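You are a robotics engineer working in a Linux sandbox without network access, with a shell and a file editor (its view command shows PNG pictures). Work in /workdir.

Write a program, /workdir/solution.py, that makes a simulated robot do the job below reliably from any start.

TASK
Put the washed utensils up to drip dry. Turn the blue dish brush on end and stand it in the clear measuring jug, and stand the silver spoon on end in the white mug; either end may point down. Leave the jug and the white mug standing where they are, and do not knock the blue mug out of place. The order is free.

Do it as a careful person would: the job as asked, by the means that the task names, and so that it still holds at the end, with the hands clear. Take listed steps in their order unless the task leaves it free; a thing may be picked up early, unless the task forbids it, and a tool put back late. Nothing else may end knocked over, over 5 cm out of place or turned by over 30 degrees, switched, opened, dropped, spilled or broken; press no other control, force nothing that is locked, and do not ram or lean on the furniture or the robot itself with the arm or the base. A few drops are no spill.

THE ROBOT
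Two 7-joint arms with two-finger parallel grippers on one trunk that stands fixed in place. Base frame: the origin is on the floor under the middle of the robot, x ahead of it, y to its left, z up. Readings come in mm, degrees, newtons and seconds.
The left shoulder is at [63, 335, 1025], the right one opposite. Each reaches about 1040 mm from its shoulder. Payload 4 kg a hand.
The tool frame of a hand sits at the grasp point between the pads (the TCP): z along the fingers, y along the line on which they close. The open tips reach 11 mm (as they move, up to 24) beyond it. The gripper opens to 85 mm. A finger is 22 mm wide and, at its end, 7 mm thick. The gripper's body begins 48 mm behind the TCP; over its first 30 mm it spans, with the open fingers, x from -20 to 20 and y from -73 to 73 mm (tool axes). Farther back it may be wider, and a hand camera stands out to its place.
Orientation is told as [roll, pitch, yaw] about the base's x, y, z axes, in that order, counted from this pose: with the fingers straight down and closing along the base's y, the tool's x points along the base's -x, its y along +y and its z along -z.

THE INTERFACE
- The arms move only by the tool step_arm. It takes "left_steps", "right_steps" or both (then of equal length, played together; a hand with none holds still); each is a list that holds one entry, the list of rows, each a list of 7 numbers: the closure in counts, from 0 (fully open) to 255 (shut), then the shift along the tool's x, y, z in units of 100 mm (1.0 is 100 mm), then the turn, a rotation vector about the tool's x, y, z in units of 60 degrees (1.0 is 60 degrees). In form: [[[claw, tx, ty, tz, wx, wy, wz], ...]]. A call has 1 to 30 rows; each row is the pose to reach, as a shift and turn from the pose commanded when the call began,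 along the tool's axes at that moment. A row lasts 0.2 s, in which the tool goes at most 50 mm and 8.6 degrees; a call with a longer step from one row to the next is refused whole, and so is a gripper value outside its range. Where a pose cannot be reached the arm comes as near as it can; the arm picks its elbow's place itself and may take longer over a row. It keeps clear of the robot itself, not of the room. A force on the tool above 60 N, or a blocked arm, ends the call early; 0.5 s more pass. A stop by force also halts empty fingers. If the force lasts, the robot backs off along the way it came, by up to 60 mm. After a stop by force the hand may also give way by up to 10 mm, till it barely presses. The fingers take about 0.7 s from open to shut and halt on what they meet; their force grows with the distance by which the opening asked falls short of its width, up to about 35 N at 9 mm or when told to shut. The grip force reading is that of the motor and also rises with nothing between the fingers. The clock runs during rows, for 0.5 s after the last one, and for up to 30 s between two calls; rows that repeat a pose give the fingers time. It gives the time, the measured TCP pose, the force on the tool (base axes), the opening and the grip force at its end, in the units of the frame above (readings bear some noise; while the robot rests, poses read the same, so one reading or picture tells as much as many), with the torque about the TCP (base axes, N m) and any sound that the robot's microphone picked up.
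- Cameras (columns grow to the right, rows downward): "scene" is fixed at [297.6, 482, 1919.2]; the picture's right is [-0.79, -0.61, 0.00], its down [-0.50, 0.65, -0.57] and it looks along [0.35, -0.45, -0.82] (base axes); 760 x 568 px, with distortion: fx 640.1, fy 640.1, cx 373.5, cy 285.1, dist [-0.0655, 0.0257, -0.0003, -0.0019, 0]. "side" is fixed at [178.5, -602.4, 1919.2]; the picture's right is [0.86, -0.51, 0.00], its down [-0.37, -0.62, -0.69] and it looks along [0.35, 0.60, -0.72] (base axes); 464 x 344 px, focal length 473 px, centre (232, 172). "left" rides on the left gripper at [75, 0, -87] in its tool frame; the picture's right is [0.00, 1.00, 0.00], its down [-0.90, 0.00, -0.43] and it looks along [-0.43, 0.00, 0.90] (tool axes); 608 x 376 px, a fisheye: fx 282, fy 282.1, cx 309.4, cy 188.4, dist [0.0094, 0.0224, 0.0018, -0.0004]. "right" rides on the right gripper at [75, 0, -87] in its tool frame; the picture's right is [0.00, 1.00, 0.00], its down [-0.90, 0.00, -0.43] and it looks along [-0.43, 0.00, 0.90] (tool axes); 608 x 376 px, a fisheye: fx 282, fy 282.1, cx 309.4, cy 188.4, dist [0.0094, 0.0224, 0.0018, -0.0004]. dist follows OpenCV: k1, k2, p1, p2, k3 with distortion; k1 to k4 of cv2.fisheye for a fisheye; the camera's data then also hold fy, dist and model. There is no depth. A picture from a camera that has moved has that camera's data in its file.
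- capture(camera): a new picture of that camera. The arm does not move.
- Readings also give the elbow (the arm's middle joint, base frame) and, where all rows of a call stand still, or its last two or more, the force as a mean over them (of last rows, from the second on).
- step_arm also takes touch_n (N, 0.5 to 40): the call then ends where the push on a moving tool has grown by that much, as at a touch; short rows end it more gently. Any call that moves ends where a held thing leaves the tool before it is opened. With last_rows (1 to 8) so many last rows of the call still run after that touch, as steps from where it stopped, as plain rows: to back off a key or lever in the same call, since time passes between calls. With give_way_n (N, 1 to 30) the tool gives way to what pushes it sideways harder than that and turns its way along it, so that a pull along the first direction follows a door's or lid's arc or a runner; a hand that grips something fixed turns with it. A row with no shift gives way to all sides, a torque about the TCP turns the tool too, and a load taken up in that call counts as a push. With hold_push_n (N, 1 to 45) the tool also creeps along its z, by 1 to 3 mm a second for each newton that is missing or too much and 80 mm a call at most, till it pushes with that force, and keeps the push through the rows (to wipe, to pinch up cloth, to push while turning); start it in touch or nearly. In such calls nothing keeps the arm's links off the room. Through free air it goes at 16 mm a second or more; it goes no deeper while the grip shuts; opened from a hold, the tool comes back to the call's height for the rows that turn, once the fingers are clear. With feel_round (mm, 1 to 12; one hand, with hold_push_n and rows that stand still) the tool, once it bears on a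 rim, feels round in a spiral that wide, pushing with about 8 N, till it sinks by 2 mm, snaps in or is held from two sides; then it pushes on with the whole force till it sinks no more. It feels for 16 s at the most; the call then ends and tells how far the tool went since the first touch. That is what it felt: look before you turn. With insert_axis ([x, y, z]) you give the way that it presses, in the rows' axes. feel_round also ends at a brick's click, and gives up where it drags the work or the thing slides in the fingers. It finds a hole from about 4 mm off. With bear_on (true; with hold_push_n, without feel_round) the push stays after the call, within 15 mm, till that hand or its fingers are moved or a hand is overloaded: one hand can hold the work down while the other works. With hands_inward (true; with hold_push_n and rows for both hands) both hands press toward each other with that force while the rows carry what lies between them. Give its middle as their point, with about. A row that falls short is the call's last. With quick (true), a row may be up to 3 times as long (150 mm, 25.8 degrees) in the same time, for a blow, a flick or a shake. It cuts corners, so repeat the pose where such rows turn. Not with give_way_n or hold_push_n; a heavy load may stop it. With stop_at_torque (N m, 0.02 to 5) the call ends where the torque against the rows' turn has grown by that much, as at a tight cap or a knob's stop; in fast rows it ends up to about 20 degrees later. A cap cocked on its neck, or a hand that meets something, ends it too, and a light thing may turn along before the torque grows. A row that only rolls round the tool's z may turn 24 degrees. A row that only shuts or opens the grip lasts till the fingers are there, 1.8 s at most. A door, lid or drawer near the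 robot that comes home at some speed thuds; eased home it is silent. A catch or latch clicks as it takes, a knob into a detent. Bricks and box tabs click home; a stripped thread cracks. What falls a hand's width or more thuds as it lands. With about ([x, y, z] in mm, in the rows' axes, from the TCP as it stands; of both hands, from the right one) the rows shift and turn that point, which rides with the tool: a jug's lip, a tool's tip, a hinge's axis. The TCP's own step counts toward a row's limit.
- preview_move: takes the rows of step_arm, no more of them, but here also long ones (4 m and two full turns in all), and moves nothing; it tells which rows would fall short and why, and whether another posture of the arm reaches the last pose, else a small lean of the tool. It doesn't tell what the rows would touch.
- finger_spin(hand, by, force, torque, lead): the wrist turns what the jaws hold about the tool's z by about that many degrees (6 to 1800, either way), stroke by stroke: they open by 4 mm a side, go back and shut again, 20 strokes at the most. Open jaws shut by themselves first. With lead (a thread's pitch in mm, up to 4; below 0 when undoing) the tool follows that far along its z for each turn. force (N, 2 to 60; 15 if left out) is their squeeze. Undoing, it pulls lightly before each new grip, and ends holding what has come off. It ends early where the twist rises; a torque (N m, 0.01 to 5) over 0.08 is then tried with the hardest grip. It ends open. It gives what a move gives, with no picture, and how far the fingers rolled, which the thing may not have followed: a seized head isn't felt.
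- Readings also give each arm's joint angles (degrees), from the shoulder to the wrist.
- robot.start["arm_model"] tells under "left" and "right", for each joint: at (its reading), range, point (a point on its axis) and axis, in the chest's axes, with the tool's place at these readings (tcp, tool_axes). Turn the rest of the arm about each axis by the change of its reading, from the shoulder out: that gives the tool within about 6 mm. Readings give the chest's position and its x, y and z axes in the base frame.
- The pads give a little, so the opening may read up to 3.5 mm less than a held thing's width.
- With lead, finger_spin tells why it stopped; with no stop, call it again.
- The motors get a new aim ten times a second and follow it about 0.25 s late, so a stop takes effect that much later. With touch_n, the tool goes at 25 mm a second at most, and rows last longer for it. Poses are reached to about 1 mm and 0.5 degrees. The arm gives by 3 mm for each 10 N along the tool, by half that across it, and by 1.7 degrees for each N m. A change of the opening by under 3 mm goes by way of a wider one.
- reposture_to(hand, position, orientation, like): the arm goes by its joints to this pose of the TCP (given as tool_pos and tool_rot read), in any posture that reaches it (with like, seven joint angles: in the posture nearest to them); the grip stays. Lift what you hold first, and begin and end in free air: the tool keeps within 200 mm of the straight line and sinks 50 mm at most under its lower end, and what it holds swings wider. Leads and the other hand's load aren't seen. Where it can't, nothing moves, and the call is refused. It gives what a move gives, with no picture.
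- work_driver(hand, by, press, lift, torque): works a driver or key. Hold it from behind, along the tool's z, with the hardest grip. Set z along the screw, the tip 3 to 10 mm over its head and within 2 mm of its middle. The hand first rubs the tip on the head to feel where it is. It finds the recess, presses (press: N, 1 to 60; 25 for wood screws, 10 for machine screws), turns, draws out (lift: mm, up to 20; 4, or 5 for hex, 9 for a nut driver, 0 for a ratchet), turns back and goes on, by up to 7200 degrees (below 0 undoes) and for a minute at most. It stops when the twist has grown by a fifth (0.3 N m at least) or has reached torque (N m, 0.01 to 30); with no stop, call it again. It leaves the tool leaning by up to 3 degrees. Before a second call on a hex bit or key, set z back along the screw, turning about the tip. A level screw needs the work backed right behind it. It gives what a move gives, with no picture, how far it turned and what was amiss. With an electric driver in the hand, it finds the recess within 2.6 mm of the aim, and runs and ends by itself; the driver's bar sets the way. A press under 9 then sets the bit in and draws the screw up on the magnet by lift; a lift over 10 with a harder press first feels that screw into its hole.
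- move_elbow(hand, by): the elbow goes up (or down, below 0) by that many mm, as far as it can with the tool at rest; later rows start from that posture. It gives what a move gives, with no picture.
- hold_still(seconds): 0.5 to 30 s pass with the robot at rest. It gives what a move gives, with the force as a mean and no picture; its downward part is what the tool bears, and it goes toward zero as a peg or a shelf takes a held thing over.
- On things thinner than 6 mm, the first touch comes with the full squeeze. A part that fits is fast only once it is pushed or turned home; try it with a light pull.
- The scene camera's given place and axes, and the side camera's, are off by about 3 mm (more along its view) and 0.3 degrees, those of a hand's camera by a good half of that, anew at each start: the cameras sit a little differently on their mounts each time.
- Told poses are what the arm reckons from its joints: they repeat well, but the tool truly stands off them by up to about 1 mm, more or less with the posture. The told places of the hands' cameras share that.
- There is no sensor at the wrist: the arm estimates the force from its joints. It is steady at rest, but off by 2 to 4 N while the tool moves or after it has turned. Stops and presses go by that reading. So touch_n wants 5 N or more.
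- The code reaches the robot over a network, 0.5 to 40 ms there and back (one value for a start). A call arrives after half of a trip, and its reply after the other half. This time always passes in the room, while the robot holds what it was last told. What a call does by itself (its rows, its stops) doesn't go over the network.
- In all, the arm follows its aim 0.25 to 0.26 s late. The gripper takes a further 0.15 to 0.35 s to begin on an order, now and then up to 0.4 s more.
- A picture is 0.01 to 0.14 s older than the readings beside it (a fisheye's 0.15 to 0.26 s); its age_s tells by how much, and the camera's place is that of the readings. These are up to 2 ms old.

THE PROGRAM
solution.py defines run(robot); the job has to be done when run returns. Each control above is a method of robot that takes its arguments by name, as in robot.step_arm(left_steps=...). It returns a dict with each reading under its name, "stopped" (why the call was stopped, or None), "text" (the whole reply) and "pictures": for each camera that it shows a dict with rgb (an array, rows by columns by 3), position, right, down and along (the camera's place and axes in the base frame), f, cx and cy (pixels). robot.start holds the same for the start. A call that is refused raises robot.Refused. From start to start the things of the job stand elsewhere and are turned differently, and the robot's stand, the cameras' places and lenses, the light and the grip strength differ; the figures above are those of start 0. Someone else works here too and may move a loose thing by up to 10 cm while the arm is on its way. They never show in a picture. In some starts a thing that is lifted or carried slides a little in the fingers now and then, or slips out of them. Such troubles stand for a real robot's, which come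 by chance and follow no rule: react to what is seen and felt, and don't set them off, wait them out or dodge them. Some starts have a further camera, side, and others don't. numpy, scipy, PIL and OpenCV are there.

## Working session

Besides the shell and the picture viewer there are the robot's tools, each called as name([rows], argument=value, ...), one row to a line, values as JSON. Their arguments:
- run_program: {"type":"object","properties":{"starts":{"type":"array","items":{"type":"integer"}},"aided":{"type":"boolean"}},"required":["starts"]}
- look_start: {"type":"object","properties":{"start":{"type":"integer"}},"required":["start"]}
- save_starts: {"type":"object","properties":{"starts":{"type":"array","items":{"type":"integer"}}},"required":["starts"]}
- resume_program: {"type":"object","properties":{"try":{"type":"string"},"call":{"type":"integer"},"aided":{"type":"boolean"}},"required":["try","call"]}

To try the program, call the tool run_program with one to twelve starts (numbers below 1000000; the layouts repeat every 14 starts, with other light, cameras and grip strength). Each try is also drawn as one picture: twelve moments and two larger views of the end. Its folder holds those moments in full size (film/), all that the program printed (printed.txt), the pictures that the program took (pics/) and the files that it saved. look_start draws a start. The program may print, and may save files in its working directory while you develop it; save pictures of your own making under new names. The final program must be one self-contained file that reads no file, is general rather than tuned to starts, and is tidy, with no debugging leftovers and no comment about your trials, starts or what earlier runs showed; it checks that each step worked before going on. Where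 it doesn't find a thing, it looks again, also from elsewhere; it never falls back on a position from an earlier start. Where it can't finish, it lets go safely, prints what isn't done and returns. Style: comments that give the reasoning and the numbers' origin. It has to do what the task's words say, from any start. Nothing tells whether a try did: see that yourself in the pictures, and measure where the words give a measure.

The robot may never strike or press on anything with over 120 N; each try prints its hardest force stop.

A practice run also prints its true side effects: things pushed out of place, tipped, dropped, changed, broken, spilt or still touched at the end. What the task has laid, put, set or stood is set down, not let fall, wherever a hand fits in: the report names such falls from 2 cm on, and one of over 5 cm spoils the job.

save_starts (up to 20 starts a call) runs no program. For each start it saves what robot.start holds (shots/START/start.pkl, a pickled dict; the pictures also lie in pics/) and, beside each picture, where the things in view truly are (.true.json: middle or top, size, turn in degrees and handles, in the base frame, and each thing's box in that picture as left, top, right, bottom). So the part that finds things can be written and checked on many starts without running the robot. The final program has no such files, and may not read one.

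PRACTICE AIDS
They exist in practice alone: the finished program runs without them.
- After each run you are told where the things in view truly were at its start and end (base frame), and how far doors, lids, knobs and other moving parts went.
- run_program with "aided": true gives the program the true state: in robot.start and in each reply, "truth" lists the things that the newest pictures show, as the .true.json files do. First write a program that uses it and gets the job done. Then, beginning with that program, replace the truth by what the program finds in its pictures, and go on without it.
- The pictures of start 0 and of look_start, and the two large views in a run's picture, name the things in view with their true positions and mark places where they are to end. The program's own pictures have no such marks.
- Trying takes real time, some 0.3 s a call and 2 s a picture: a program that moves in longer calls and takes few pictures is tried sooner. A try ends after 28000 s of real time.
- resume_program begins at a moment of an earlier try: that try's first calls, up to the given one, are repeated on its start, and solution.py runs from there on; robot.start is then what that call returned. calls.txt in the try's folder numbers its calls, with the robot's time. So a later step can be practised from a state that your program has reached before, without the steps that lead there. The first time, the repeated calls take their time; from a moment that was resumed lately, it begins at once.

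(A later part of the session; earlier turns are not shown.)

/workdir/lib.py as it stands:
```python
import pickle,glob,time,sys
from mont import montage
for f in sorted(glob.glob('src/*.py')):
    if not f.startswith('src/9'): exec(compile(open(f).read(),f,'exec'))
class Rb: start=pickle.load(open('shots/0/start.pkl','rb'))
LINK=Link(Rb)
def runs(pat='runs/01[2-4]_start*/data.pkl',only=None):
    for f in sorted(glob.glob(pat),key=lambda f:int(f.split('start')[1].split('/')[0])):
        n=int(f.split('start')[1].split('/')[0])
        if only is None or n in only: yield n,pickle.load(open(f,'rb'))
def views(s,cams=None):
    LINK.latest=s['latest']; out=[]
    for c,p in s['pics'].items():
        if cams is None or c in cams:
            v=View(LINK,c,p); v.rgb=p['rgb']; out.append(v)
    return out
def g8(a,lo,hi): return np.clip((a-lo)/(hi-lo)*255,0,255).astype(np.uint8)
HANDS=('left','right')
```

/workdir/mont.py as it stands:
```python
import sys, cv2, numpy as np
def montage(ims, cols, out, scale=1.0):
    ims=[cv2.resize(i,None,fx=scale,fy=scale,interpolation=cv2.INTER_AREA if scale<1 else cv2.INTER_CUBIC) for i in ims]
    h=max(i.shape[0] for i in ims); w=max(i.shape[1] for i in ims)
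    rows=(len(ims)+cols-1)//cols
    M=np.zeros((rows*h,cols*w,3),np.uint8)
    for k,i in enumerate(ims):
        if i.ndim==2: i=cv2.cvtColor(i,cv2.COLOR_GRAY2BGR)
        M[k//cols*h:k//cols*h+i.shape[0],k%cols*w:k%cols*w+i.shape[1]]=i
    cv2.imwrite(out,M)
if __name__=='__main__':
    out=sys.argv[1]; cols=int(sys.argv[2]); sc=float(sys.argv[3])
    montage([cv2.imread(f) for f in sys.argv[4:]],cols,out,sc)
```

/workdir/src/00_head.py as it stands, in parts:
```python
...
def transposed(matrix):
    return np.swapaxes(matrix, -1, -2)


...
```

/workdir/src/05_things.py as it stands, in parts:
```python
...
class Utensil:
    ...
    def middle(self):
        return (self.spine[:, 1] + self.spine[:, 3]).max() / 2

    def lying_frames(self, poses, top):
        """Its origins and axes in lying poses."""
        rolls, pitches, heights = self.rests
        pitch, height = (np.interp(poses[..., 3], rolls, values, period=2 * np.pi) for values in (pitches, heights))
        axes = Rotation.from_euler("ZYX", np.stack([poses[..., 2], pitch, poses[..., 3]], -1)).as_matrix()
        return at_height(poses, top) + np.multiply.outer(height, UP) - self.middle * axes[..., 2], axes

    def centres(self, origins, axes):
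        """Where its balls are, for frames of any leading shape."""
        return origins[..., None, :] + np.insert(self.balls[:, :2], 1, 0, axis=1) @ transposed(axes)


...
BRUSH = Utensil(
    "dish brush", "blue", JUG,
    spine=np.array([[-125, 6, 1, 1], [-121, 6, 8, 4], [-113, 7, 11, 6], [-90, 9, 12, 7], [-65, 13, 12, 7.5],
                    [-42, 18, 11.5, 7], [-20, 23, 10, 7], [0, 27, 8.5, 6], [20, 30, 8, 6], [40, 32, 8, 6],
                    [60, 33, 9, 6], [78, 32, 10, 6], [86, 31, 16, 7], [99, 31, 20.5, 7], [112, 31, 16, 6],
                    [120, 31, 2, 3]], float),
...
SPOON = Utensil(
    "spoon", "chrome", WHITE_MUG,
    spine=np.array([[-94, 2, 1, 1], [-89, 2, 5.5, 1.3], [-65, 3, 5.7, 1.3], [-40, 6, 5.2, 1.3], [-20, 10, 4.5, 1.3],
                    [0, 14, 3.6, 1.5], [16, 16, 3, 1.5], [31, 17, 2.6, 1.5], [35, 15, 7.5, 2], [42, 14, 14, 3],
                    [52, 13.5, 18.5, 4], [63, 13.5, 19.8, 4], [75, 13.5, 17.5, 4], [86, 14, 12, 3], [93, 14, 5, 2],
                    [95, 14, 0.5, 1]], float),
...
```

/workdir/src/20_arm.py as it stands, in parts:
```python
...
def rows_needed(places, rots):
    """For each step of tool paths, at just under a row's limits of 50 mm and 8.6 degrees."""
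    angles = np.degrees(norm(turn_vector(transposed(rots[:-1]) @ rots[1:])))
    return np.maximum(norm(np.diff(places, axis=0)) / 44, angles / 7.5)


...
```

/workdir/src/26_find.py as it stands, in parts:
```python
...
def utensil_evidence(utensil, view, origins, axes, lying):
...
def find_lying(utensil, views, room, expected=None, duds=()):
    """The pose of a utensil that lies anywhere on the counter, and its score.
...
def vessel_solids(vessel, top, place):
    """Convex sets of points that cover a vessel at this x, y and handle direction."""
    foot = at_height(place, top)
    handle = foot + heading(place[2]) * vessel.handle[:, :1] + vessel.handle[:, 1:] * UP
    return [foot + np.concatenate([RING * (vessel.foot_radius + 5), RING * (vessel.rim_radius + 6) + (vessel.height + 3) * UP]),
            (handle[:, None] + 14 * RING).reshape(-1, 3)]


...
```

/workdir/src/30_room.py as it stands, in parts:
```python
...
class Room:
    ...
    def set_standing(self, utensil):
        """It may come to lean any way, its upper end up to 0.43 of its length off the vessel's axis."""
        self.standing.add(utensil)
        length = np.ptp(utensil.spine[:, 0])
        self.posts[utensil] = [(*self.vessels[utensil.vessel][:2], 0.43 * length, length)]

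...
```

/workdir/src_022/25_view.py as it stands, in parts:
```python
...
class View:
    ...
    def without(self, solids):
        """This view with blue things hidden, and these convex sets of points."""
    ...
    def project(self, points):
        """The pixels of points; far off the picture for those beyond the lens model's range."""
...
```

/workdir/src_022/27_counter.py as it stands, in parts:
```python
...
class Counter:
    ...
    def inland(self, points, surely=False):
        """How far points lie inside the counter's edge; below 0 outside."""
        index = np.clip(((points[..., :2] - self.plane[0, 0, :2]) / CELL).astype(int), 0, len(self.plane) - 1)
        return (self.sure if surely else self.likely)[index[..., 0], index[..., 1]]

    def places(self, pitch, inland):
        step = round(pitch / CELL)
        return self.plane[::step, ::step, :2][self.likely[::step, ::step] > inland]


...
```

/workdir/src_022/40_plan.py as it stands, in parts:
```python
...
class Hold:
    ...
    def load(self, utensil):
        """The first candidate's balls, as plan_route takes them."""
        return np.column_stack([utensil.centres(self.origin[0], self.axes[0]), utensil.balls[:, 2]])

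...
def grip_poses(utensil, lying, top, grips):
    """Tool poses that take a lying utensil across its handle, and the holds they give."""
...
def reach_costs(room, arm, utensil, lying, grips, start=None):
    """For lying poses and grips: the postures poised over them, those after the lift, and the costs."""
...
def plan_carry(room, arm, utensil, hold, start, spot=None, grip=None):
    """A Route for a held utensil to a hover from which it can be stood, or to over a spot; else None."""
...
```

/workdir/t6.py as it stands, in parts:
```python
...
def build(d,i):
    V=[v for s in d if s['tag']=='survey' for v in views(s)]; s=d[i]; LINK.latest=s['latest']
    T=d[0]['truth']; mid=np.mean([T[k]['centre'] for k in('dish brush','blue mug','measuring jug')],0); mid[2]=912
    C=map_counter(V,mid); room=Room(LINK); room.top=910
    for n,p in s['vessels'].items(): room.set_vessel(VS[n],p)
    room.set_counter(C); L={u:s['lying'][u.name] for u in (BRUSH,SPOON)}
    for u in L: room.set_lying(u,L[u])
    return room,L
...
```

run_program(starts=[62,46,61,70,71,72,73,79], aided=true)

```text
start 62: the program ran to its end; ended at 357 s after 179 calls; force stops 0; side effects: none; picture: runs/024_start62/film.png
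truly, at the start (base frame, mm): dish brush middle [680.0, -39.0, 930.0], turned -90.0 degrees; measuring jug middle [861.0, -175.0, 982.0], turned -106.0 degrees; spoon middle [528.0, -68.0, 919.0], turned 111.0 degrees; mug middle [546.0, 128.0, 957.0], turned 168.0 degrees; mug middle [581.0, 265.0, 957.0], turned -46.0 degrees
truly, at the end (base frame, mm): dish brush middle [903.0, -145.0, 1037.0], turned -154.0 degrees; measuring jug middle [861.0, -175.0, 982.0], turned -106.0 degrees; spoon middle [589.0, 123.0, 993.0], turned 173.0 degrees; mug middle [546.0, 128.0, 957.0], turned 168.0 degrees; mug middle [581.0, 265.0, 957.0], turned -46.0 degrees
truly, parts that move: kettle lid turns from 0 (shut) to 82 (open) degrees: -0 at the start, -0 to -0 on the way, -0 at the end; kettle switch turns from 0 (shut) to 14 (open) degrees: 0 at the start, 0 to 0 on the way, 0 at the end; tap spout turns from 0 (shut) to 60 (open) degrees: 0 at the start, 0 to 0 on the way, 0 at the end; top sink unit drawer slides from 0 (shut) to 475 (open) mm: 0 at the start, 0 to 0 on the way, 0 at the end; second sink unit drawer slides from 0 (shut) to 475 (open) mm: 0 at the start, 0 to 0 on the way, 0 at the end
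   #4d 0.84e6 #4s 0.51e2 top915 #6d 0.61e6 WAY 7.6l x40 t30 s1 RELAY k0 #7d 0.62e4 t87
Setback: the dish brush is no longer where it was
   #9d 0.64e8 WAY 8.1l x40 t30 s1 RELAY k0 #10d 0.64e5 touch-15 top909.5 w17.2 touch-10 t146
   #12d 0.68e3 WAY 2.9r x-53 t12 s-1 #13d 0.62e1 touch-21 top910.4 w24.8 #14held2 0.77tip6 d11/5 sl-0 touch-10 #17std 0.78 t245
   #19s 0.46e5 WAY 3.0r x-26 t22 s1 #20s 0.37e1 touch-20 top910.1 w10.0 #21held2 0.68tip4 d3/2 sl-0 touch-17 #24sts 0.49 t339
Done: the dish brush is standing in the measuring jug.
Done: the spoon is standing in the white mug.
   #26std 0.78

start 46: the program ran to its end; ended at 546 s after 282 calls; force stops 0; side effects: none; picture: runs/024_start46/film.png
truly, at the start (base frame, mm): dish brush middle [662.0, -77.0, 930.0], turned -93.0 degrees; measuring jug middle [859.0, -78.0, 982.0], turned 160.0 degrees; spoon middle [548.0, -177.0, 919.0], turned 98.0 degrees; mug middle [552.0, 60.0, 957.0], turned -60.0 degrees; mug middle [612.0, 283.0, 957.0], turned -107.0 degrees
truly, at the end (base frame, mm): dish brush middle [910.0, -74.0, 1034.0], turned -167.0 degrees; measuring jug middle [859.0, -78.0, 982.0], turned 160.0 degrees; spoon middle [570.0, 73.0, 993.0], turned 171.0 degrees; mug middle [552.0, 60.0, 957.0], turned -60.0 degrees; mug middle [612.0, 283.0, 957.0], turned -107.0 degrees
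truly, parts that move: kettle lid turns from 0 (shut) to 82 (open) degrees: -0 at the start, -0 to -0 on the way, -0 at the end; kettle switch turns from 0 (shut) to 14 (open) degrees: 0 at the start, 0 to 0 on the way, 0 at the end; top sink unit drawer slides from 0 (shut) to 475 (open) mm: 0 at the start, 0 to 0 on the way, 0 at the end; second sink unit drawer slides from 0 (shut) to 475 (open) mm: 0 at the start, 0 to 0 on the way, 0 at the end; tap spout turns from 0 (shut) to 60 (open) degrees: 0 at the start, 0 to 0 on the way, 0 at the end
   #4d 0.81e2 #4s 0.55e3 top910 #6d 0.52e4 WAY 7.9r x40 t0 s-1 RELAY k0 #7d 0.53e7 touch-21 top910.4 w16.1 STOP stopped in row 5 (right hand): the held thing left the tool; t104
Setback: the dish brush slipped out of the fingers
   #9d 0.60e6 WAY 5.0r x-53 t12 s-1 #10d 0.66e9 t136
Setback: seen from close by, the dish brush can't be taken this way
   #12d 0.60e6 WAY 5.3r x-53 t12 s-1 #13d 0.64e9 t171
Setback: seen from close by, the dish brush can't be taken this way
   #15s 0.51e2 WAY 3.0r x-26 t12 s1 #16s 0.47e1 touch-21 top910.2 w9.9 #17held2 0.59tip3 d3/1 sl-0 touch-16 #20sts 0.49 t268
   #22d 0.55e4 WAY 7.0r x15 t0 s1 RELAY k0 #23d 0.51e3 touch-20 top910.4 w18.0 STOP stopped in row 7 (right hand): the held thing left the tool; t309
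Setback: the dish brush slipped out of the fingers
   #25d 0.57e4 WAY 7.8l x40 t30 s1 RELAY k0 #26d 0.62e4 touch-21 top910.0 w16.7 free1 t357
   #28d 0.60e2 WAY 2.8r x-53 t12 s-1 #29d 0.59e9 touch-20 STOP stopped in row 3 (right hand): the held thing left the tool; t402
Setback: the dish brush slipped out of the fingers
   #31d 0.61e6 WAY 3.8r x-53 t12 s-1 #32d 0.59e9 touch-20 STOP stopped in row 3 (right hand): the held thing left the tool; t443
Setback: the dish brush slipped out of the fingers
   #34d 0.61e7 WAY 4.8r x-53 t12 s-1 #35d 0.59e10 touch-20 top910.1 w24.8 #36held2 0.80tip3 d9/3 sl-0 touch-16 #39std 0.83 t524
Done: the dish brush is standing in the measuring jug.
Done: the spoon is standing in the white mug.
   #41sts 0.51

start 61: the program ran to its end; ended at 265 s after 135 calls; force stops 0; side effects: none; picture: runs/024_start61/film.png
truly, at the start (base frame, mm): dish brush middle [646.0, -9.0, 930.0], turned 91.0 degrees; measuring jug middle [805.0, -11.0, 982.0], turned 75.0 degrees; spoon middle [539.0, -107.0, 919.0], turned 77.0 degrees; mug middle [520.0, 81.0, 957.0], turned 160.0 degrees; mug middle [562.0, 345.0, 957.0], turned 4.0 degrees
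truly, at the end (base frame, mm): dish brush middle [841.0, -35.0, 1036.0], turned 164.0 degrees; measuring jug middle [805.0, -11.0, 982.0], turned 75.0 degrees; spoon middle [564.0, 76.0, 992.0], turned -178.0 degrees; mug middle [520.0, 81.0, 957.0], turned 160.0 degrees; mug middle [562.0, 345.0, 957.0], turned 4.0 degrees
truly, parts that move: kettle lid turns from 0 (shut) to 82 (open) degrees: -0 at the start, -0 to -0 on the way, -0 at the end; kettle switch turns from 0 (shut) to 14 (open) degrees: 0 at the start, 0 to 0 on the way, 0 at the end; top sink unit drawer slides from 0 (shut) to 475 (open) mm: 0 at the start, 0 to 0 on the way, 0 at the end; second sink unit drawer slides from 0 (shut) to 475 (open) mm: 0 at the start, 0 to 0 on the way, 0 at the end; tap spout turns from 0 (shut) to 60 (open) degrees: 0 at the start, 0 to 0 on the way, 0 at the end
   #4d 0.90e4 #4s 0.53e3 top915 #6d 0.65e3 WAY 3.1r x-53 t22 s-1 #7d 0.63e3 touch-15 top909.9 w24.8 #8held2 0.76tip0 d7/13 sl0 touch-18 #11std 0.73 t153
   #13s 0.40e6 WAY 3.0r x-26 t22 s1 #14s 0.36e1 touch-20 top909.9 w10.0 #15held2 0.51tip3 d6/4 sl0 touch-12 #18sts 0.39 t250
Done: the dish brush is standing in the measuring jug.
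Done: the spoon is standing in the white mug.
   #20std 0.73

start 70: the program ran to its end; ended at 300 s after 158 calls; force stops 0; side effects: none; picture: runs/024_start70/film.png
truly, at the start (base frame, mm): dish brush middle [774.0, -145.0, 930.0], turned -151.0 degrees; measuring jug middle [835.0, 17.0, 982.0], turned 180.0 degrees; spoon middle [516.0, -35.0, 919.0], turned -66.0 degrees; mug middle [590.0, 177.0, 957.0], turned -60.0 degrees; mug middle [614.0, 316.0, 957.0], turned -18.0 degrees
truly, at the end (base frame, mm): dish brush middle [876.0, 45.0, 1034.0], turned -121.0 degrees; measuring jug middle [836.0, 17.0, 982.0], turned 180.0 degrees; spoon middle [602.0, 210.0, 993.0], turned -145.0 degrees; mug middle [590.0, 177.0, 957.0], turned -60.0 degrees; mug middle [614.0, 316.0, 957.0], turned -18.0 degrees
truly, parts that move: kettle lid turns from 0 (shut) to 82 (open) degrees: -0 at the start, -0 to -0 on the way, -0 at the end; kettle switch turns from 0 (shut) to 14 (open) degrees: 0 at the start, 0 to 0 on the way, 0 at the end; top sink unit drawer slides from 0 (shut) to 475 (open) mm: 0 at the start, 0 to 0 on the way, 0 at the end; tap spout turns from 0 (shut) to 60 (open) degrees: 0 at the start, 0 to 0 on the way, 0 at the end; second sink unit drawer slides from 0 (shut) to 475 (open) mm: 0 at the start, 0 to 0 on the way, 0 at the end
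   #4d 0.76e5 #4s 0.48e4 top915 #6d 0.63e4 WAY 10.3r x15 t-15 s-1 RELAY k0 #7d 0.49e4 touch-15 top915.0 w17.6 free1 t109
   #9d 0.64e5 WAY 4.1r x-53 t12 s-1 #10d 0.52e9 touch-14 top909.7 w24.8 #11held2 0.74tip5 d7/8 sl-0 touch-19 #14std 0.55 t198
   #16s 0.47e3 WAY 2.8l x-26 t12 s1 #17s 0.50e4 touch-19 top909.7 w9.7 #18held2 0.76tip1 d5/1 sl-0 touch-16 #21sts 0.57 t286
Done: the dish brush is standing in the measuring jug.
Done: the spoon is standing in the white mug.
   #23std 0.57

start 71: the program ran to its end; ended at 403 s after 205 calls; force stops 0; side effects: none; picture: runs/024_start71/film.png
truly, at the start (base frame, mm): dish brush middle [639.0, -120.0, 930.0], turned -90.0 degrees; measuring jug middle [808.0, -64.0, 982.0], turned -28.0 degrees; spoon middle [544.0, -182.0, 919.0], turned 69.0 degrees; mug middle [523.0, 36.0, 957.0], turned -69.0 degrees; mug middle [595.0, 183.0, 957.0], turned 9.0 degrees
truly, at the end (base frame, mm): dish brush middle [834.0, -48.0, 1035.0], turned -159.0 degrees; measuring jug middle [808.0, -64.0, 982.0], turned -28.0 degrees; spoon middle [542.0, 44.0, 993.0], turned 161.0 degrees; mug middle [523.0, 36.0, 957.0], turned -69.0 degrees; mug middle [595.0, 183.0, 957.0], turned 9.0 degrees
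truly, parts that move: kettle lid turns from 0 (shut) to 82 (open) degrees: -0 at the start, -0 to -0 on the way, -0 at the end; kettle switch turns from 0 (shut) to 14 (open) degrees: 0 at the start, 0 to 0 on the way, 0 at the end; top sink unit drawer slides from 0 (shut) to 475 (open) mm: 0 at the start, 0 to 0 on the way, 0 at the end; second sink unit drawer slides from 0 (shut) to 475 (open) mm: 0 at the start, 0 to 0 on the way, 0 at the end; tap spout turns from 0 (shut) to 60 (open) degrees: 0 at the start, 0 to 0 on the way, 0 at the end
   #4d 0.81e5 #4s 0.46e5 top910 #6d 0.72e4 WAY 3.8l x-53 t12 s-1 #7d 0.73e3 touch-20 top910.0 w24.8 #8held2 0.77tip7 d9/11 sl-0 touch-12 #11std 0.87 t161
   #13s 0.52e2 WAY 3.0r x-26 t12 s1 #14s 0.52e3 touch-20 top910.0 w10.3 STOP stopped in row 8 (right hand): the held thing left the tool; t210
Setback: the spoon slipped out of the fingers
   #16s 0.52e2 WAY 4.0r x-26 t12 s1 #17s 0.51e2 touch-21 t253
Setback: the spoon slipped out of the fingers
   #19s 0.52e3 WAY 4.2r x-38 t12 s1 #20s 0.46e3 touch-19 top910.2 w10.8 STOP stopped in row 1 (right hand): the held thing left the tool; t301
Setback: the spoon slipped out of the fingers
   #22s 0.48e1 WAY 5.0r x-26 t12 s1 #23s 0.45e1 touch-19 top910.4 w9.9 #24held2 0.66tip4 d1/5 sl-0 touch-17 #27sts 0.57 t385
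Done: the dish brush is standing in the measuring jug.
Done: the spoon is standing in the white mug.
   #29std 0.87

start 72: the program ran to its end; ended at 298 s after 149 calls; force stops 0; side effects: none; picture: runs/024_start72/film.png
truly, at the start (base frame, mm): dish brush middle [648.0, 58.0, 930.0], turned -82.0 degrees; measuring jug middle [859.0, -160.0, 982.0], turned -104.0 degrees; spoon middle [538.0, -262.0, 919.0], turned 88.0 degrees; mug middle [522.0, 68.0, 957.0], turned 54.0 degrees; mug middle [533.0, 224.0, 957.0], turned -90.0 degrees
truly, at the end (base frame, mm): dish brush middle [900.0, -158.0, 1035.0], turned 164.0 degrees; measuring jug middle [859.0, -160.0, 982.0], turned -104.0 degrees; spoon middle [538.0, 54.0, 993.0], turned 170.0 degrees; mug middle [521.0, 68.0, 957.0], turned 54.0 degrees; mug middle [533.0, 224.0, 957.0], turned -90.0 degrees
truly, parts that move: kettle lid turns from 0 (shut) to 82 (open) degrees: -0 at the start, -0 to -0 on the way, -0 at the end; kettle switch turns from 0 (shut) to 14 (open) degrees: 0 at the start, 0 to 0 on the way, 0 at the end; tap spout turns from 0 (shut) to 60 (open) degrees: 0 at the start, 0 to 0 on the way, 0 at the end; top sink unit drawer slides from 0 (shut) to 475 (open) mm: 0 at the start, 0 to 0 on the way, 0 at the end; second sink unit drawer slides from 0 (shut) to 475 (open) mm: 0 at the start, 0 to 0 on the way, 0 at the end
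   #4d 0.83e4 #4s 0.37e5 top910 #6d 0.68e2 WAY 8.0l x15 t15 s1 RELAY k0 #7d 0.73e2 t85
Setback: the dish brush is no longer where it was
   #9d 0.73e3 WAY 7.3l x-70 t2 s-1 #10d 0.80e1 touch-19 top909.6 w24.8 norouter #11held2 0.76tip5 d4/3 sl0 touch-17 #14std 0.78 t192
   #16s 0.47e5 WAY 3.1r x-26 t12 s1 #17s 0.43e1 touch-23 top909.6 w10.0 #18held2 0.65tip10 d6/8 sl-0 touch-14 #21sts 0.53 t282
Done: the dish brush is standing in the measuring jug.
Done: the spoon is standing in the white mug.
   #23std 0.77

start 73: the program ran to its end; ended at 847 s after 381 calls; force stops 0; side effects: none; picture: runs/024_start73/film.png
truly, at the start (base frame, mm): dish brush middle [616.0, -120.0, 930.0], turned -90.0 degrees; measuring jug middle [946.0, -172.0, 982.0], turned -64.0 degrees; spoon middle [541.0, -235.0, 919.0], turned 88.0 degrees; mug middle [519.0, 133.0, 957.0], turned -102.0 degrees; mug middle [561.0, 300.0, 957.0], turned 10.0 degrees
truly, at the end (base frame, mm): dish brush middle [900.0, -157.0, 1028.0], turned -4.0 degrees; measuring jug middle [946.0, -172.0, 982.0], turned -64.0 degrees; spoon middle [743.0, -427.0, 749.0], turned -94.0 degrees; mug middle [519.0, 133.0, 957.0], turned -102.0 degrees; mug middle [561.0, 300.0, 957.0], turned 10.0 degrees
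truly, parts that move: kettle lid turns from 0 (shut) to 82 (open) degrees: -0 at the start, -0 to -0 on the way, -0 at the end; kettle switch turns from 0 (shut) to 14 (open) degrees: 0 at the start, 0 to 0 on the way, 0 at the end; tap spout turns from 0 (shut) to 60 (open) degrees: 0 at the start, 0 to 0 on the way, 0 at the end; top sink unit drawer slides from 0 (shut) to 475 (open) mm: 0 at the start, 0 to 0 on the way, 0 at the end; second sink unit drawer slides from 0 (shut) to 475 (open) mm: 0 at the start, 0 to 0 on the way, 0 at the end
   #4 vessel err measuring jug [6. 4.]
   #5 vessel err measuring jug [5. 7.]
   #4d 0.84e5 #4s 0.33e3 top910 #6d 0.63e3 WAY 3.4r x-53 t12 s-1 #7d 0.63e2 touch-20 top909.8 w24.8 STOP stopped in row 12 (right hand): the held thing left the tool t114
Setback: the dish brush slipped out of the fingers
   #9d 0.71e3 WAY 10.5r x40 t-15 s-1 RELAY k0 #10d 0.66e1 touch-21 top909.7 w16.6 free-1 t168
   #12d 0.66e3 WAY 4.6r x-53 t12 s-1 #13d 0.58e11 touch-20 top909.8 w24.8 #14held2 0.69tip3 d17/15 sl-12 touch-16 #17std 0.52 t255
   #19s 0.39e2 WAY 3.1r x-26 t12 s1 #20s 0.29e1 touch-20 top909.8 w10.0 STOP stopped in row 11 (right hand): the held thing left the tool t307
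Setback: the spoon slipped out of the fingers
   #22s 0.22e620 #23s 0.21e619 #24s 0.34e585 t344
Setback: neither arm has a clear way to the spoon
   #26s 0.36e581 t366
Setback: neither arm has a clear way to the spoon
   #28s 0.35e581 t392
Setback: neither arm has a clear way to the spoon
   #30s 0.35e580 t420
Setback: neither arm has a clear way to the spoon
   #32s 0.33e581 t447
Setback: neither arm has a clear way to the spoon
   #34s 0.36e581 t473
Setback: neither arm has a clear way to the spoon
   #36s 0.33e581 t498
Setback: neither arm has a clear way to the spoon
   #38s 0.34e581 t524
Setback: neither arm has a clear way to the spoon
   #40s 0.36e581 t550
Setback: neither arm has a clear way to the spoon
   #42s 0.35e581 t575
Setback: neither arm has a clear way to the spoon
   #44s 0.36e582 t602
Setback: neither arm has a clear way to the spoon
   #46s 0.35e582 t626
Setback: neither arm has a clear way to the spoon
   #48s 0.34e582 t652
Setback: neither arm has a clear way to the spoon
   #50s 0.35e582 t678
Setback: neither arm has a clear way to the spoon
   #52s 0.36e582 t705
Setback: neither arm has a clear way to the spoon
   #54s 0.35e583 t732
Setback: neither arm has a clear way to the spoon
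   #56s 0.35e581 t756
Setback: neither arm has a clear way to the spoon
   #58s 0.34e582 t783
Setback: neither arm has a clear way to the spoon
   #60s 0.35e582 t809
Setback: neither arm has a clear way to the spoon
   #62s 0.35e582 t835
Setback: neither arm has a clear way to the spoon
Done: the dish brush is standing in the measuring jug.
Not done: the spoon is not seen standing in the white mug.

start 79: the program ran to its end; ended at 1210 s after 584 calls; force stops 0; side effects: none; picture: runs/024_start79/film.png
truly, at the start (base frame, mm): dish brush middle [567.0, 377.0, 930.0], turned 177.0 degrees; measuring jug middle [695.0, 723.0, 982.0], turned 171.0 degrees; spoon middle [635.0, 202.0, 919.0], turned 12.0 degrees; mug middle [456.0, 256.0, 957.0], turned 69.0 degrees; mug middle [308.0, 318.0, 957.0], turned 153.0 degrees; kettle lid middle [355.0, 591.0, 1125.0], turned to -0.0 degrees (shut 0.0, open 82.0); kettle middle [383.0, 590.0, 1024.0], turned 0.0 degrees; kettle switch middle [407.0, 493.0, 948.0], turned to 0.0 degrees (shut 0.0, open 14.0); kettle base middle [352.0, 590.0, 921.0], turned 0.0 degrees
truly, at the end (base frame, mm): dish brush middle [751.0, 712.0, 1023.0], turned -173.0 degrees; measuring jug middle [695.0, 723.0, 982.0], turned 170.0 degrees; spoon middle [635.0, 202.0, 919.0], turned 12.0 degrees; mug middle [456.0, 256.0, 957.0], turned 69.0 degrees; mug middle [308.0, 318.0, 957.0], turned 153.0 degrees; kettle lid middle [355.0, 591.0, 1125.0], turned to -0.0 degrees (shut 0.0, open 82.0); top sink unit drawer middle [462.0, 418.0, 779.0], slid to 0.0 (shut 0.0, open 475.0); kettle switch middle [407.0, 493.0, 948.0], turned to 0.0 degrees (shut 0.0, open 14.0); kettle middle [383.0, 590.0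, 1024.0], turned 0.0 degrees; kettle base middle [352.0, 590.0, 921.0], turned 0.0 degrees; second sink unit drawer middle [462.0, 418.0, 635.0], slid to 0.0 (shut 0.0, open 475.0)
truly, parts that move: kettle lid turns from 0 (shut) to 82 (open) degrees: -0 at the start, -0 to -0 on the way, -0 at the end; kettle switch turns from 0 (shut) to 14 (open) degrees: 0 at the start, 0 to 0 on the way, 0 at the end; tap spout turns from 0 (shut) to 60 (open) degrees: 0 at the start, 0 to 0 on the way, 0 at the end; top sink unit drawer slides from 0 (shut) to 475 (open) mm: 0 at the start, 0 to 0 on the way, 0 at the end; second sink unit drawer slides from 0 (shut) to 475 (open) mm: 0 at the start, 0 to 0 on the way, 0 at the end
 #22s 0.37e8 #23s 0.39e5 WAY 2.9r x-26 t22 s1 #24s 0.62e497 t262
Setback: the spoon is no longer where it was
   #26s 0.37e9 #27s 0.41e7 WAY 3.0r x-26 t22 s1 #28s 0.62e498 t308
Setback: the spoon is no longer where it was
   #30s 0.37e9 #31s 0.38e7 WAY 3.0r x-26 t22 s1 #32s 0.62e498 t356
Setback: the spoon is no longer where it was
   #34s 0.39e8 #35s 0.41e5 WAY 2.9r x-26 t22 s1 #36s 0.62e498 t402
Setback: the spoon is no longer where it was
   #38s 0.37e9 #39s 0.41e7 WAY 3.0r x-26 t22 s1 #40s 0.62e498 t447
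Setback: the spoon is no longer where it was
   #42s 0.38e9 #43s 0.39e5 WAY 2.9r x-26 t22 s1 #44s 0.62e497 t492
Setback: the spoon is no longer where it was
   #46s 0.37e8 #47s 0.40e5 WAY 2.9r x-26 t22 s1 #48s 0.62e498 t540
Setback: the spoon is no longer where it was
   #50s 0.37e8 #51s 0.40e7 WAY 3.0r x-26 t22 s1 #52s 0.62e497 t588
Setback: the spoon is no longer where it was
   #54s 0.38e9 #55s 0.40e7 WAY 3.0r x-26 t22 s1 #56s 0.62e497 t635
Setback: the spoon is no longer where it was
   #58s 0.39e8 #59s 0.41e5 WAY 2.9r x-26 t22 s1 #60s 0.62e497 t683
Setback: the spoon is no longer where it was
   #62s 0.38e9 #63s 0.41e7 WAY 3.0r x-26 t22 s1 #64s 0.62e499 t732
Setback: the spoon is no longer where it was
   #66s 0.20e505 #67s 0.35e8 #68s 0.36e4 WAY 2.9r x-26 t22 s1 #69s 0.61e497 t786
Setback: the spoon is no longer where it was
   #71s 0.37e9 #72s 0.40e8 WAY 3.0r x-26 t22 s1 #73s 0.62e497 t830
Setback: the spoon is no longer where it was
   #75s 0.36e9 #76s 0.39e5 WAY 2.9r x-26 t22 s1 #77s 0.62e497 t875
Setback: the spoon is no longer where it was
   #79s 0.40e7 #80s 0.42e7 WAY 3.0r x-26 t22 s1 #81s 0.62e497 t921
Setback: the spoon is no longer where it was
   #83s 0.38e8 #84s 0.41e7 WAY 3.0r x-26 t22 s1 #85s 0.62e498 t969
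Setback: the spoon is no longer where it was
   #87s 0.37e9 #88s 0.40e7 WAY 3.0r x-26 t22 s1 #89s 0.62e497 t1018
Setback: the spoon is no longer where it was
   #91s 0.37e8 #92s 0.40e7 WAY 3.0r x-26 t22 s1 #93s 0.62e497 t1068
Setback: the spoon is no longer where it was
   #95s 0.39e9 #96s 0.40e7 WAY 3.0r x-26 t22 s1 #97s 0.62e497 t1116
Setback: the spoon is no longer where it was
   #99s 0.39e9 #100s 0.39e7 WAY 3.0r x-26 t22 s1 #101s 0.62e498 t1163
Setback: the spoon is no longer where it was
   #103s 0.37e8 #104s 0.40e5 WAY 2.9r x-26 t22 s1 #105s 0.61e497 t1210
Setback: the spoon is no longer where it was
Done: the dish brush is standing in the measuring jug.
Not done: the spoon is not seen standing in the white mug.
   norouter
```

```bash
cd /workdir && cat > e37.py <<'EOF'
from lib import *
from t6 import build
d=pickle.load(open('runs/024_start79/data.pkl','rb')); room,L=build(d,24); V=views(d[24])
solids=[s for v,p in room.vessels.items() if v.look!='clear' for s in vessel_solids(v,910,p)]
W=[v.without(solids) for v in V]
p,s=find_lying(SPOON,W,room,L[SPOON]); print(p,s,L[SPOON]); ims=[]
t=d[24]['truth']['spoon']; tp=np.array([*t['centre'][:2],np.radians(t['yaw']),0])
for q in (p,tp): print(room.counter.inland(SPOON.centres(*SPOON.lying_frames(q,910))),[np.round(utensil_evidence(SPOON,v,*SPOON.lying_frames(q[None],910),True),2).ravel().tolist() for v in W])
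for v in V:
    im=np.ascontiguousarray(v.rgb[...,::-1])
    for q,col in((p,(0,0,255)),(tp,(0,255,0))):
        for c in v.project(SPOON.centres(*SPOON.lying_frames(q,910))): cv2.circle(im,tuple(int(x) for x in c),3,col,1)
    ims.append(cv2.resize(im,(660,int(660*im.shape[0]/im.shape[1])))[:430])
d=pickle.load(open('runs/024_start73/data.pkl','rb'))
for v in views(d[22])[:3]: im=v.rgb[...,::-1]; ims.append(cv2.resize(im,(660,int(660*im.shape[0]/im.shape[1])))[:430])
montage([cv2.copyMakeBorder(i,0,430-len(i),0,0,0) for i in ims],2,'v/a.png')
print(d[21]['latest']['right_tool_pos'],d[20]['latest']['right_tool_pos'],d[20]['truth']['spoon'],d[22]['truth']['spoon'],d[22]['lying'])
EOF
python3 e37.py; grep -n "left the tool" runs/024_start73/calls.txt | cut -c1-400; head -c 1500 runs/024_start73/calls.txt
```

```text
[6.36174029e+02 2.01846869e+02 2.16846681e-01 0.00000000e+00] 0.41421658848709714 [6.39906301e+02 2.01414821e+02 2.09979965e-01 0.00000000e+00]
[-8.       -2.        6.       12.       18.       26.       30.787598] [[0.55, 0.73, 1.0, 1.0], [0.06, 0.51, 0.59, 1.0], [0.24, 0.73, 0.72, 1.0]]
[-8.       -2.        6.       12.       18.       24.       30.393799] [[0.55, 0.7, 1.0, 1.0], [0.04, 0.5, 0.56, 1.0], [0.23, 0.71, 0.73, 1.0]]
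[455.4, 79.2, 1106.5] [541.5, -267.0, 991.5] {'name': 'spoon', 'centre': [541.0, -235.0, 919.0], 'size': [189.0, 39.0, 18.0], 'yaw': 88.0, 'tilt': 0, 'foot_top_z': [910.0, 928.0], 'handles': [[540.0, -262.0, 918.0]]} {'name': 'spoon', 'centre': [743.0, -427.0, 749.0], 'size': [189.0, 39.0, 18.0], 'yaw': -94.0, 'tilt': 14, 'foot_top_z': [735.0, 763.0], 'handles': [[745.0, -400.0, 749.0]]} {'dish brush': array([ 894.8      , -152.8      ,    2.1009482,    0.       ]), 'spoon': array([ 603.6       , -195.3       ,    1.53290085,    0.        ])}
1 3.5 s step_arm
2 6.4 s step_arm
3 9.5 s step_arm
4 12.5 s step_arm
5 13.5 s hold_still
6 13.5 s capture
7 13.5 s capture
8 18.1 s step_arm
9 19.1 s hold_still
10 19.1 s capture
11 21.8 s step_arm
12 22.8 s hold_still
13 22.8 s capture
14 26.6 s step_arm
15 29.7 s step_arm
16 30.7 s hold_still
17 30.8 s capture
18 32.8 s step_arm
19 33.8 s hold_still
20 33.9 s capture
21 37.4 s step_arm
22 60.0 s step_arm
23 62.2 s step_arm
24 66.8 s step_arm
25 67.8 s hold_still
26 67.8 s capture
27 71.8 s step_arm
28 75.9 s step_arm
29 77.0 s hold_still
30 77.0 s capture
31 77.0 s capture
32 77.0 s capture
33 77.1 s capture
34 87.0 s step_arm
35 91.6 s step_arm
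36 92.6 s hold_still
37 92.7 s capture
38 92.7 s capture
39 92.7 s capture
40 98.3 s step_arm
41 102.7 s step_arm
42 103.8 s step_arm
43 104.5 s step_arm
44 106.0 s step_arm
45 107.2 s step_arm
46 111.0 s step_arm
47 112.5 s step_arm
48 113.6 s step_arm
49 116.5 s step_arm
50 117.5 s hold_still
51 117.5 s capture
52 121.5 s step_arm
53 124.7 s step_arm
54 125.7 s hold_still
55 125.8 s capture
56 125.8 s capture
57 125.8 s capture
58 125.8 s capture
59 135.3 s step_arm
60 140.0 s step_arm
61 141.1 s hold_still
62 141.1 s capture
63 141.1 s capture
64 141.2 s capture
65 146.1 s step_arm
66 150.8 s step_arm
67 151.9 s step_arm
68 152.7 s step_arm
69 154.2 s step_arm
70 155.3 s step_arm
71 161.7 s step_arm
72 164.6 s step_arm
73 165.3 s step_arm
74 166.7 s step_arm
75 167.8 s step_arm
76 171.3 s step_arm
77 172.4 s hold_still
78 172.4 s
```

View /workdir/v/a.png

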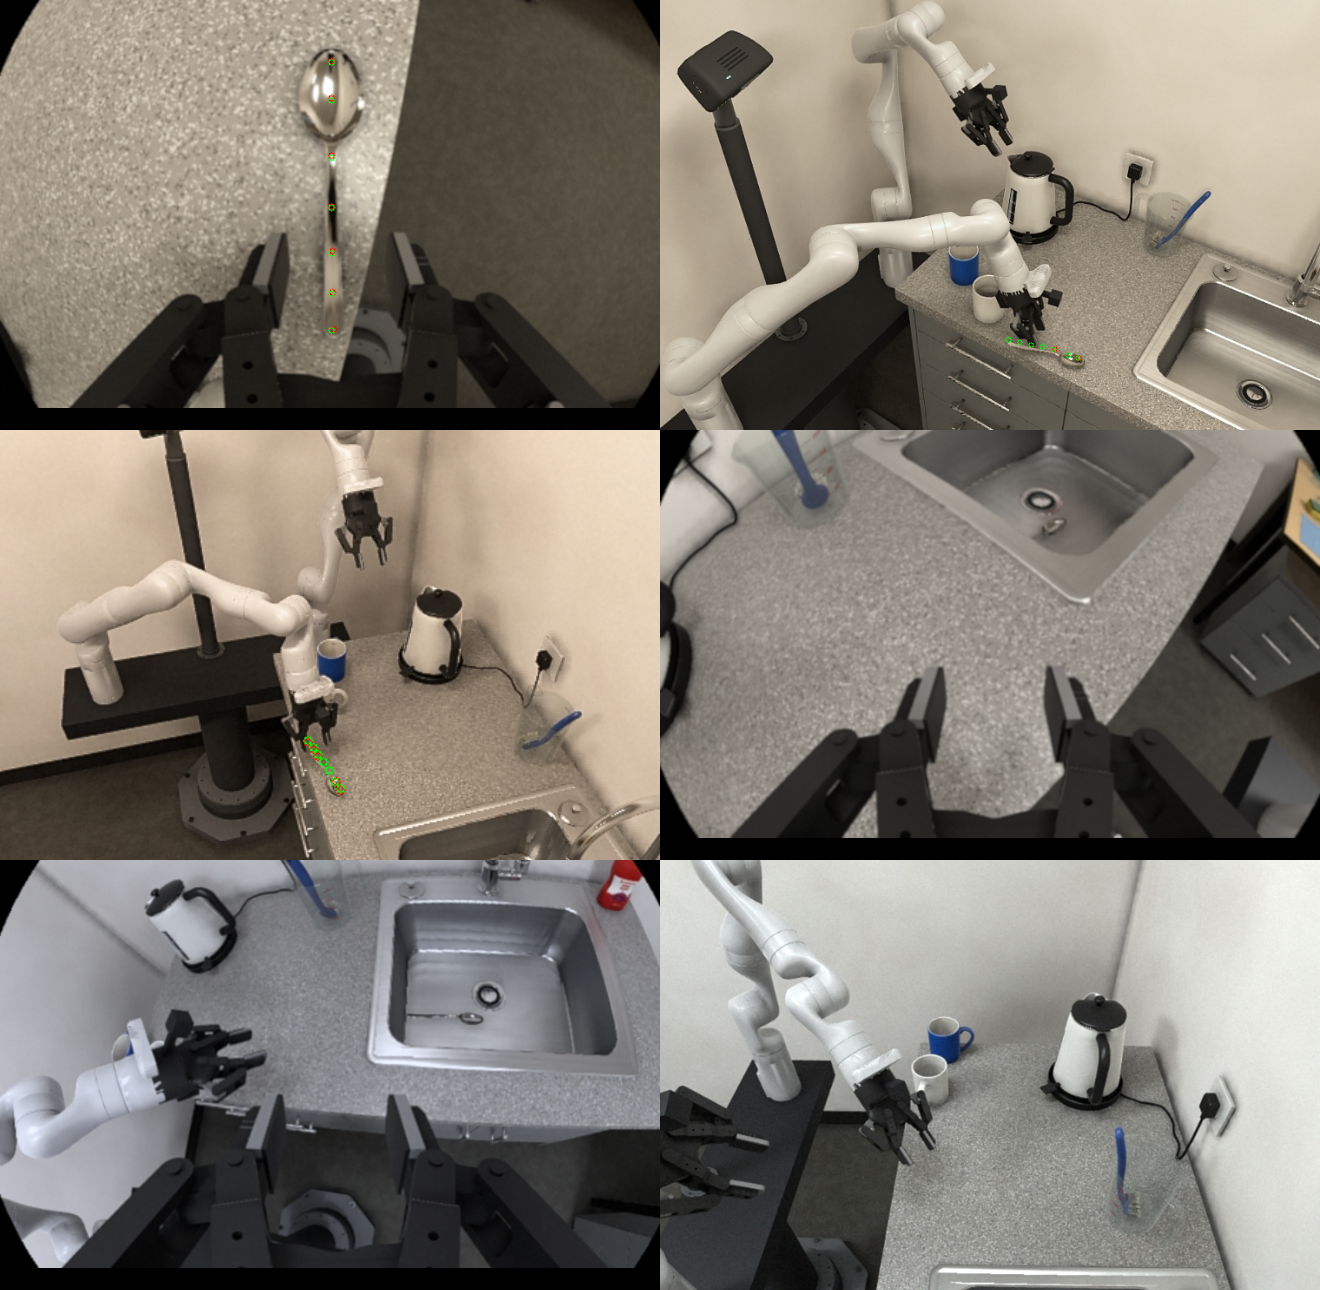

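```bash
cd /workdir && cat > e38.py <<'EOF'
from lib import *
from t6 import build
d=pickle.load(open('runs/024_start79/data.pkl','rb')); print(d[24]['top'],d[24]['vessels'],d[25]['lying'])
room,L=build(d,24); V=views(d[24]); p=d[25]['lying']['spoon']
solids=[s for v,q in room.vessels.items() if v.look!='clear' for s in vessel_solids(v,910,q)]
W=[v.without(solids) for v in V]
print(room.counter.inland(SPOON.centres(*SPOON.lying_frames(p,910))),[np.round(utensil_evidence(SPOON,v,*SPOON.lying_frames(p[None],d[24]['top']),True),2).ravel().tolist() for v in W])
ims=[]
for v in V[1:]:
    im=np.ascontiguousarray(v.rgb[...,::-1]); px=v.project(SPOON.centres(*SPOON.lying_frames(p,910)))
    m=px.mean(0).astype(int); im=cv2.copyMakeBorder(im,*[400]*4,0); im=cv2.resize(im[m[1]+340:m[1]+460,m[0]+340:m[0]+460],(360,360))
    for c in px: cv2.circle(im,tuple(int(x) for x in (c-m+60.5)*3),3,(0,0,255),1)
    ims.append(im)
d=pickle.load(open('runs/024_start73/data.pkl','rb')); room,L=build(d,20); room.set_standing(BRUSH); u=SPOON; lying=d[20]['lying']['spoon']; room.posts.pop(u)
arm=LINK.arms[1]; g=np.array([-26,np.radians(12),1,0,0]); _,lifted,c=reach_costs(room,arm,u,lying,g,arm.joints); h=grip_poses(u,lying,910,g)[2]; r=plan_carry(room,arm,u,h,lifted[0])
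cs=r.places[:,None]+h.load(u)[:,:3]@transposed(r.rots); rows=np.cumsum(rows_needed(r.places,r.rots))/0.7; C=room.counter
for k in range(0,47,3): print(k,rows[k].round(1),r.places[k+1].round(),cs[k+1,[0,-1]].round().tolist(),C.inland(cs[k+1].mean(0),True).round())
px=lambda p:(int((C.middle[1]+380-p[1])*.4),int((C.middle[0]+380-p[0])*.4)); im=np.full((360,360,3),255,np.uint8)
for m,col in((C.likely,235),(C.sure,205)):
    for p in C.plane[::2,::2][m[::2,::2]>0]: cv2.circle(im,px(p),1,(col,)*3,-1)
for k in range(0,48,4): cv2.line(im,px(cs[k,0]),px(cs[k,-1]),(0,0,220),1,cv2.LINE_AA)
cv2.circle(im,px((743,-427)),4,(0,0,0),-1); cv2.circle(im,px((603,-195)),4,(0,150,0),-1)
montage(ims+[im],3,'v/a.png')
EOF
python3 e38.py; ls runs/024_start73/film; grep -n " 30[0-9]\.\| 29[0-9]\." runs/024_start73/calls.txt
```

```text
909.4937241848609 {'measuring jug': array([711.22014826, 720.02668945,   3.0368729 ]), 'white mug': array([450.33113972, 241.26899509,   1.15191731]), 'blue mug': array([324.0592646 , 307.77386408,   2.61799388]), 'kettle': array([347.14597596, 586.13471073,   6.17846555])} {'dish brush': array([708.5       , 712.9       ,   3.08810387,   0.        ]), 'spoon': array([1130.77040131,  242.02549111,    6.09006466,    0.        ])}
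[-4.       17.1876   36.356594 17.5752    2.        2.        2.      ] [[0.0, 0.0, 0.0, 0.0], [0.74, 0.74, 1.0, 1.0], [0.0, 0.0, 0.0, 0.0]]
0 0.4 [ 547. -262.  985.] [[548.0, -322.0, 963.0], [545.0, -149.0, 965.0]] -92.0
3 1.8 [ 557. -257. 1008.] [[563.0, -318.0, 992.0], [548.0, -147.0, 977.0]] -97.0
6 3.0 [ 568. -250. 1035.] [[578.0, -312.0, 1025.0], [555.0, -144.0, 993.0]] -86.0
9 4.3 [ 580. -243. 1065.] [[593.0, -305.0, 1062.0], [566.0, -142.0, 1014.0]] -74.0
12 5.6 [ 591. -235. 1100.] [[607.0, -296.0, 1103.0], [578.0, -138.0, 1040.0]] -60.0
15 6.8 [ 601. -225. 1135.] [[617.0, -285.0, 1143.0], [591.0, -133.0, 1066.0]] -50.0
18 8.2 [ 603. -206. 1126.] [[622.0, -265.0, 1141.0], [589.0, -124.0, 1048.0]] -46.0
21 9.6 [ 605. -184. 1121.] [[628.0, -239.0, 1143.0], [589.0, -112.0, 1034.0]] -40.0
24 11.1 [ 606. -159. 1120.] [[632.0, -210.0, 1148.0], [589.0, -97.0, 1025.0]] -23.0
27 12.6 [ 606. -129. 1121.] [[634.0, -174.0, 1155.0], [590.0, -78.0, 1020.0]] 6.0
30 14.2 [ 604.  -95. 1124.] [[634.0, -134.0, 1164.0], [589.0, -54.0, 1018.0]] 37.0
33 15.8 [ 598.  -55. 1130.] [[629.0, -88.0, 1175.0], [587.0, -25.0, 1020.0]] 74.0
36 17.5 [ 588.  -12. 1136.] [[619.0, -37.0, 1185.0], [582.0, 9.0, 1023.0]] 108.0
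39 19.3 [ 572.   36. 1143.] [[602.0, 18.0, 1196.0], [572.0, 48.0, 1029.0]] 72.0
42 21.1 [ 549.   86. 1149.] [[577.0, 75.0, 1205.0], [557.0, 91.0, 1035.0]] 20.0
45 23.0 [ 519.  138. 1155.] [[543.0, 134.0, 1213.0], [534.0, 138.0, 1041.0]] -39.0
00_0s.png
01_76s.png
02_118s.png
03_180s.png
04_238s.png
05_320s.png
06_414s.png
07_472s.png
08_550s.png
09_652s.png
10_757s.png
11_847s.png
141:141 291.5 s step_arm
142:142 296.0 s step_arm
143:143 297.0 s step_arm
144:144 297.9 s step_arm
145:145 299.4 s step_arm
146:146 300.5 s step_arm
147:147 304.0 s step_arm
148:148 305.5 s step_arm
149:149 306.6 s step_arm
```

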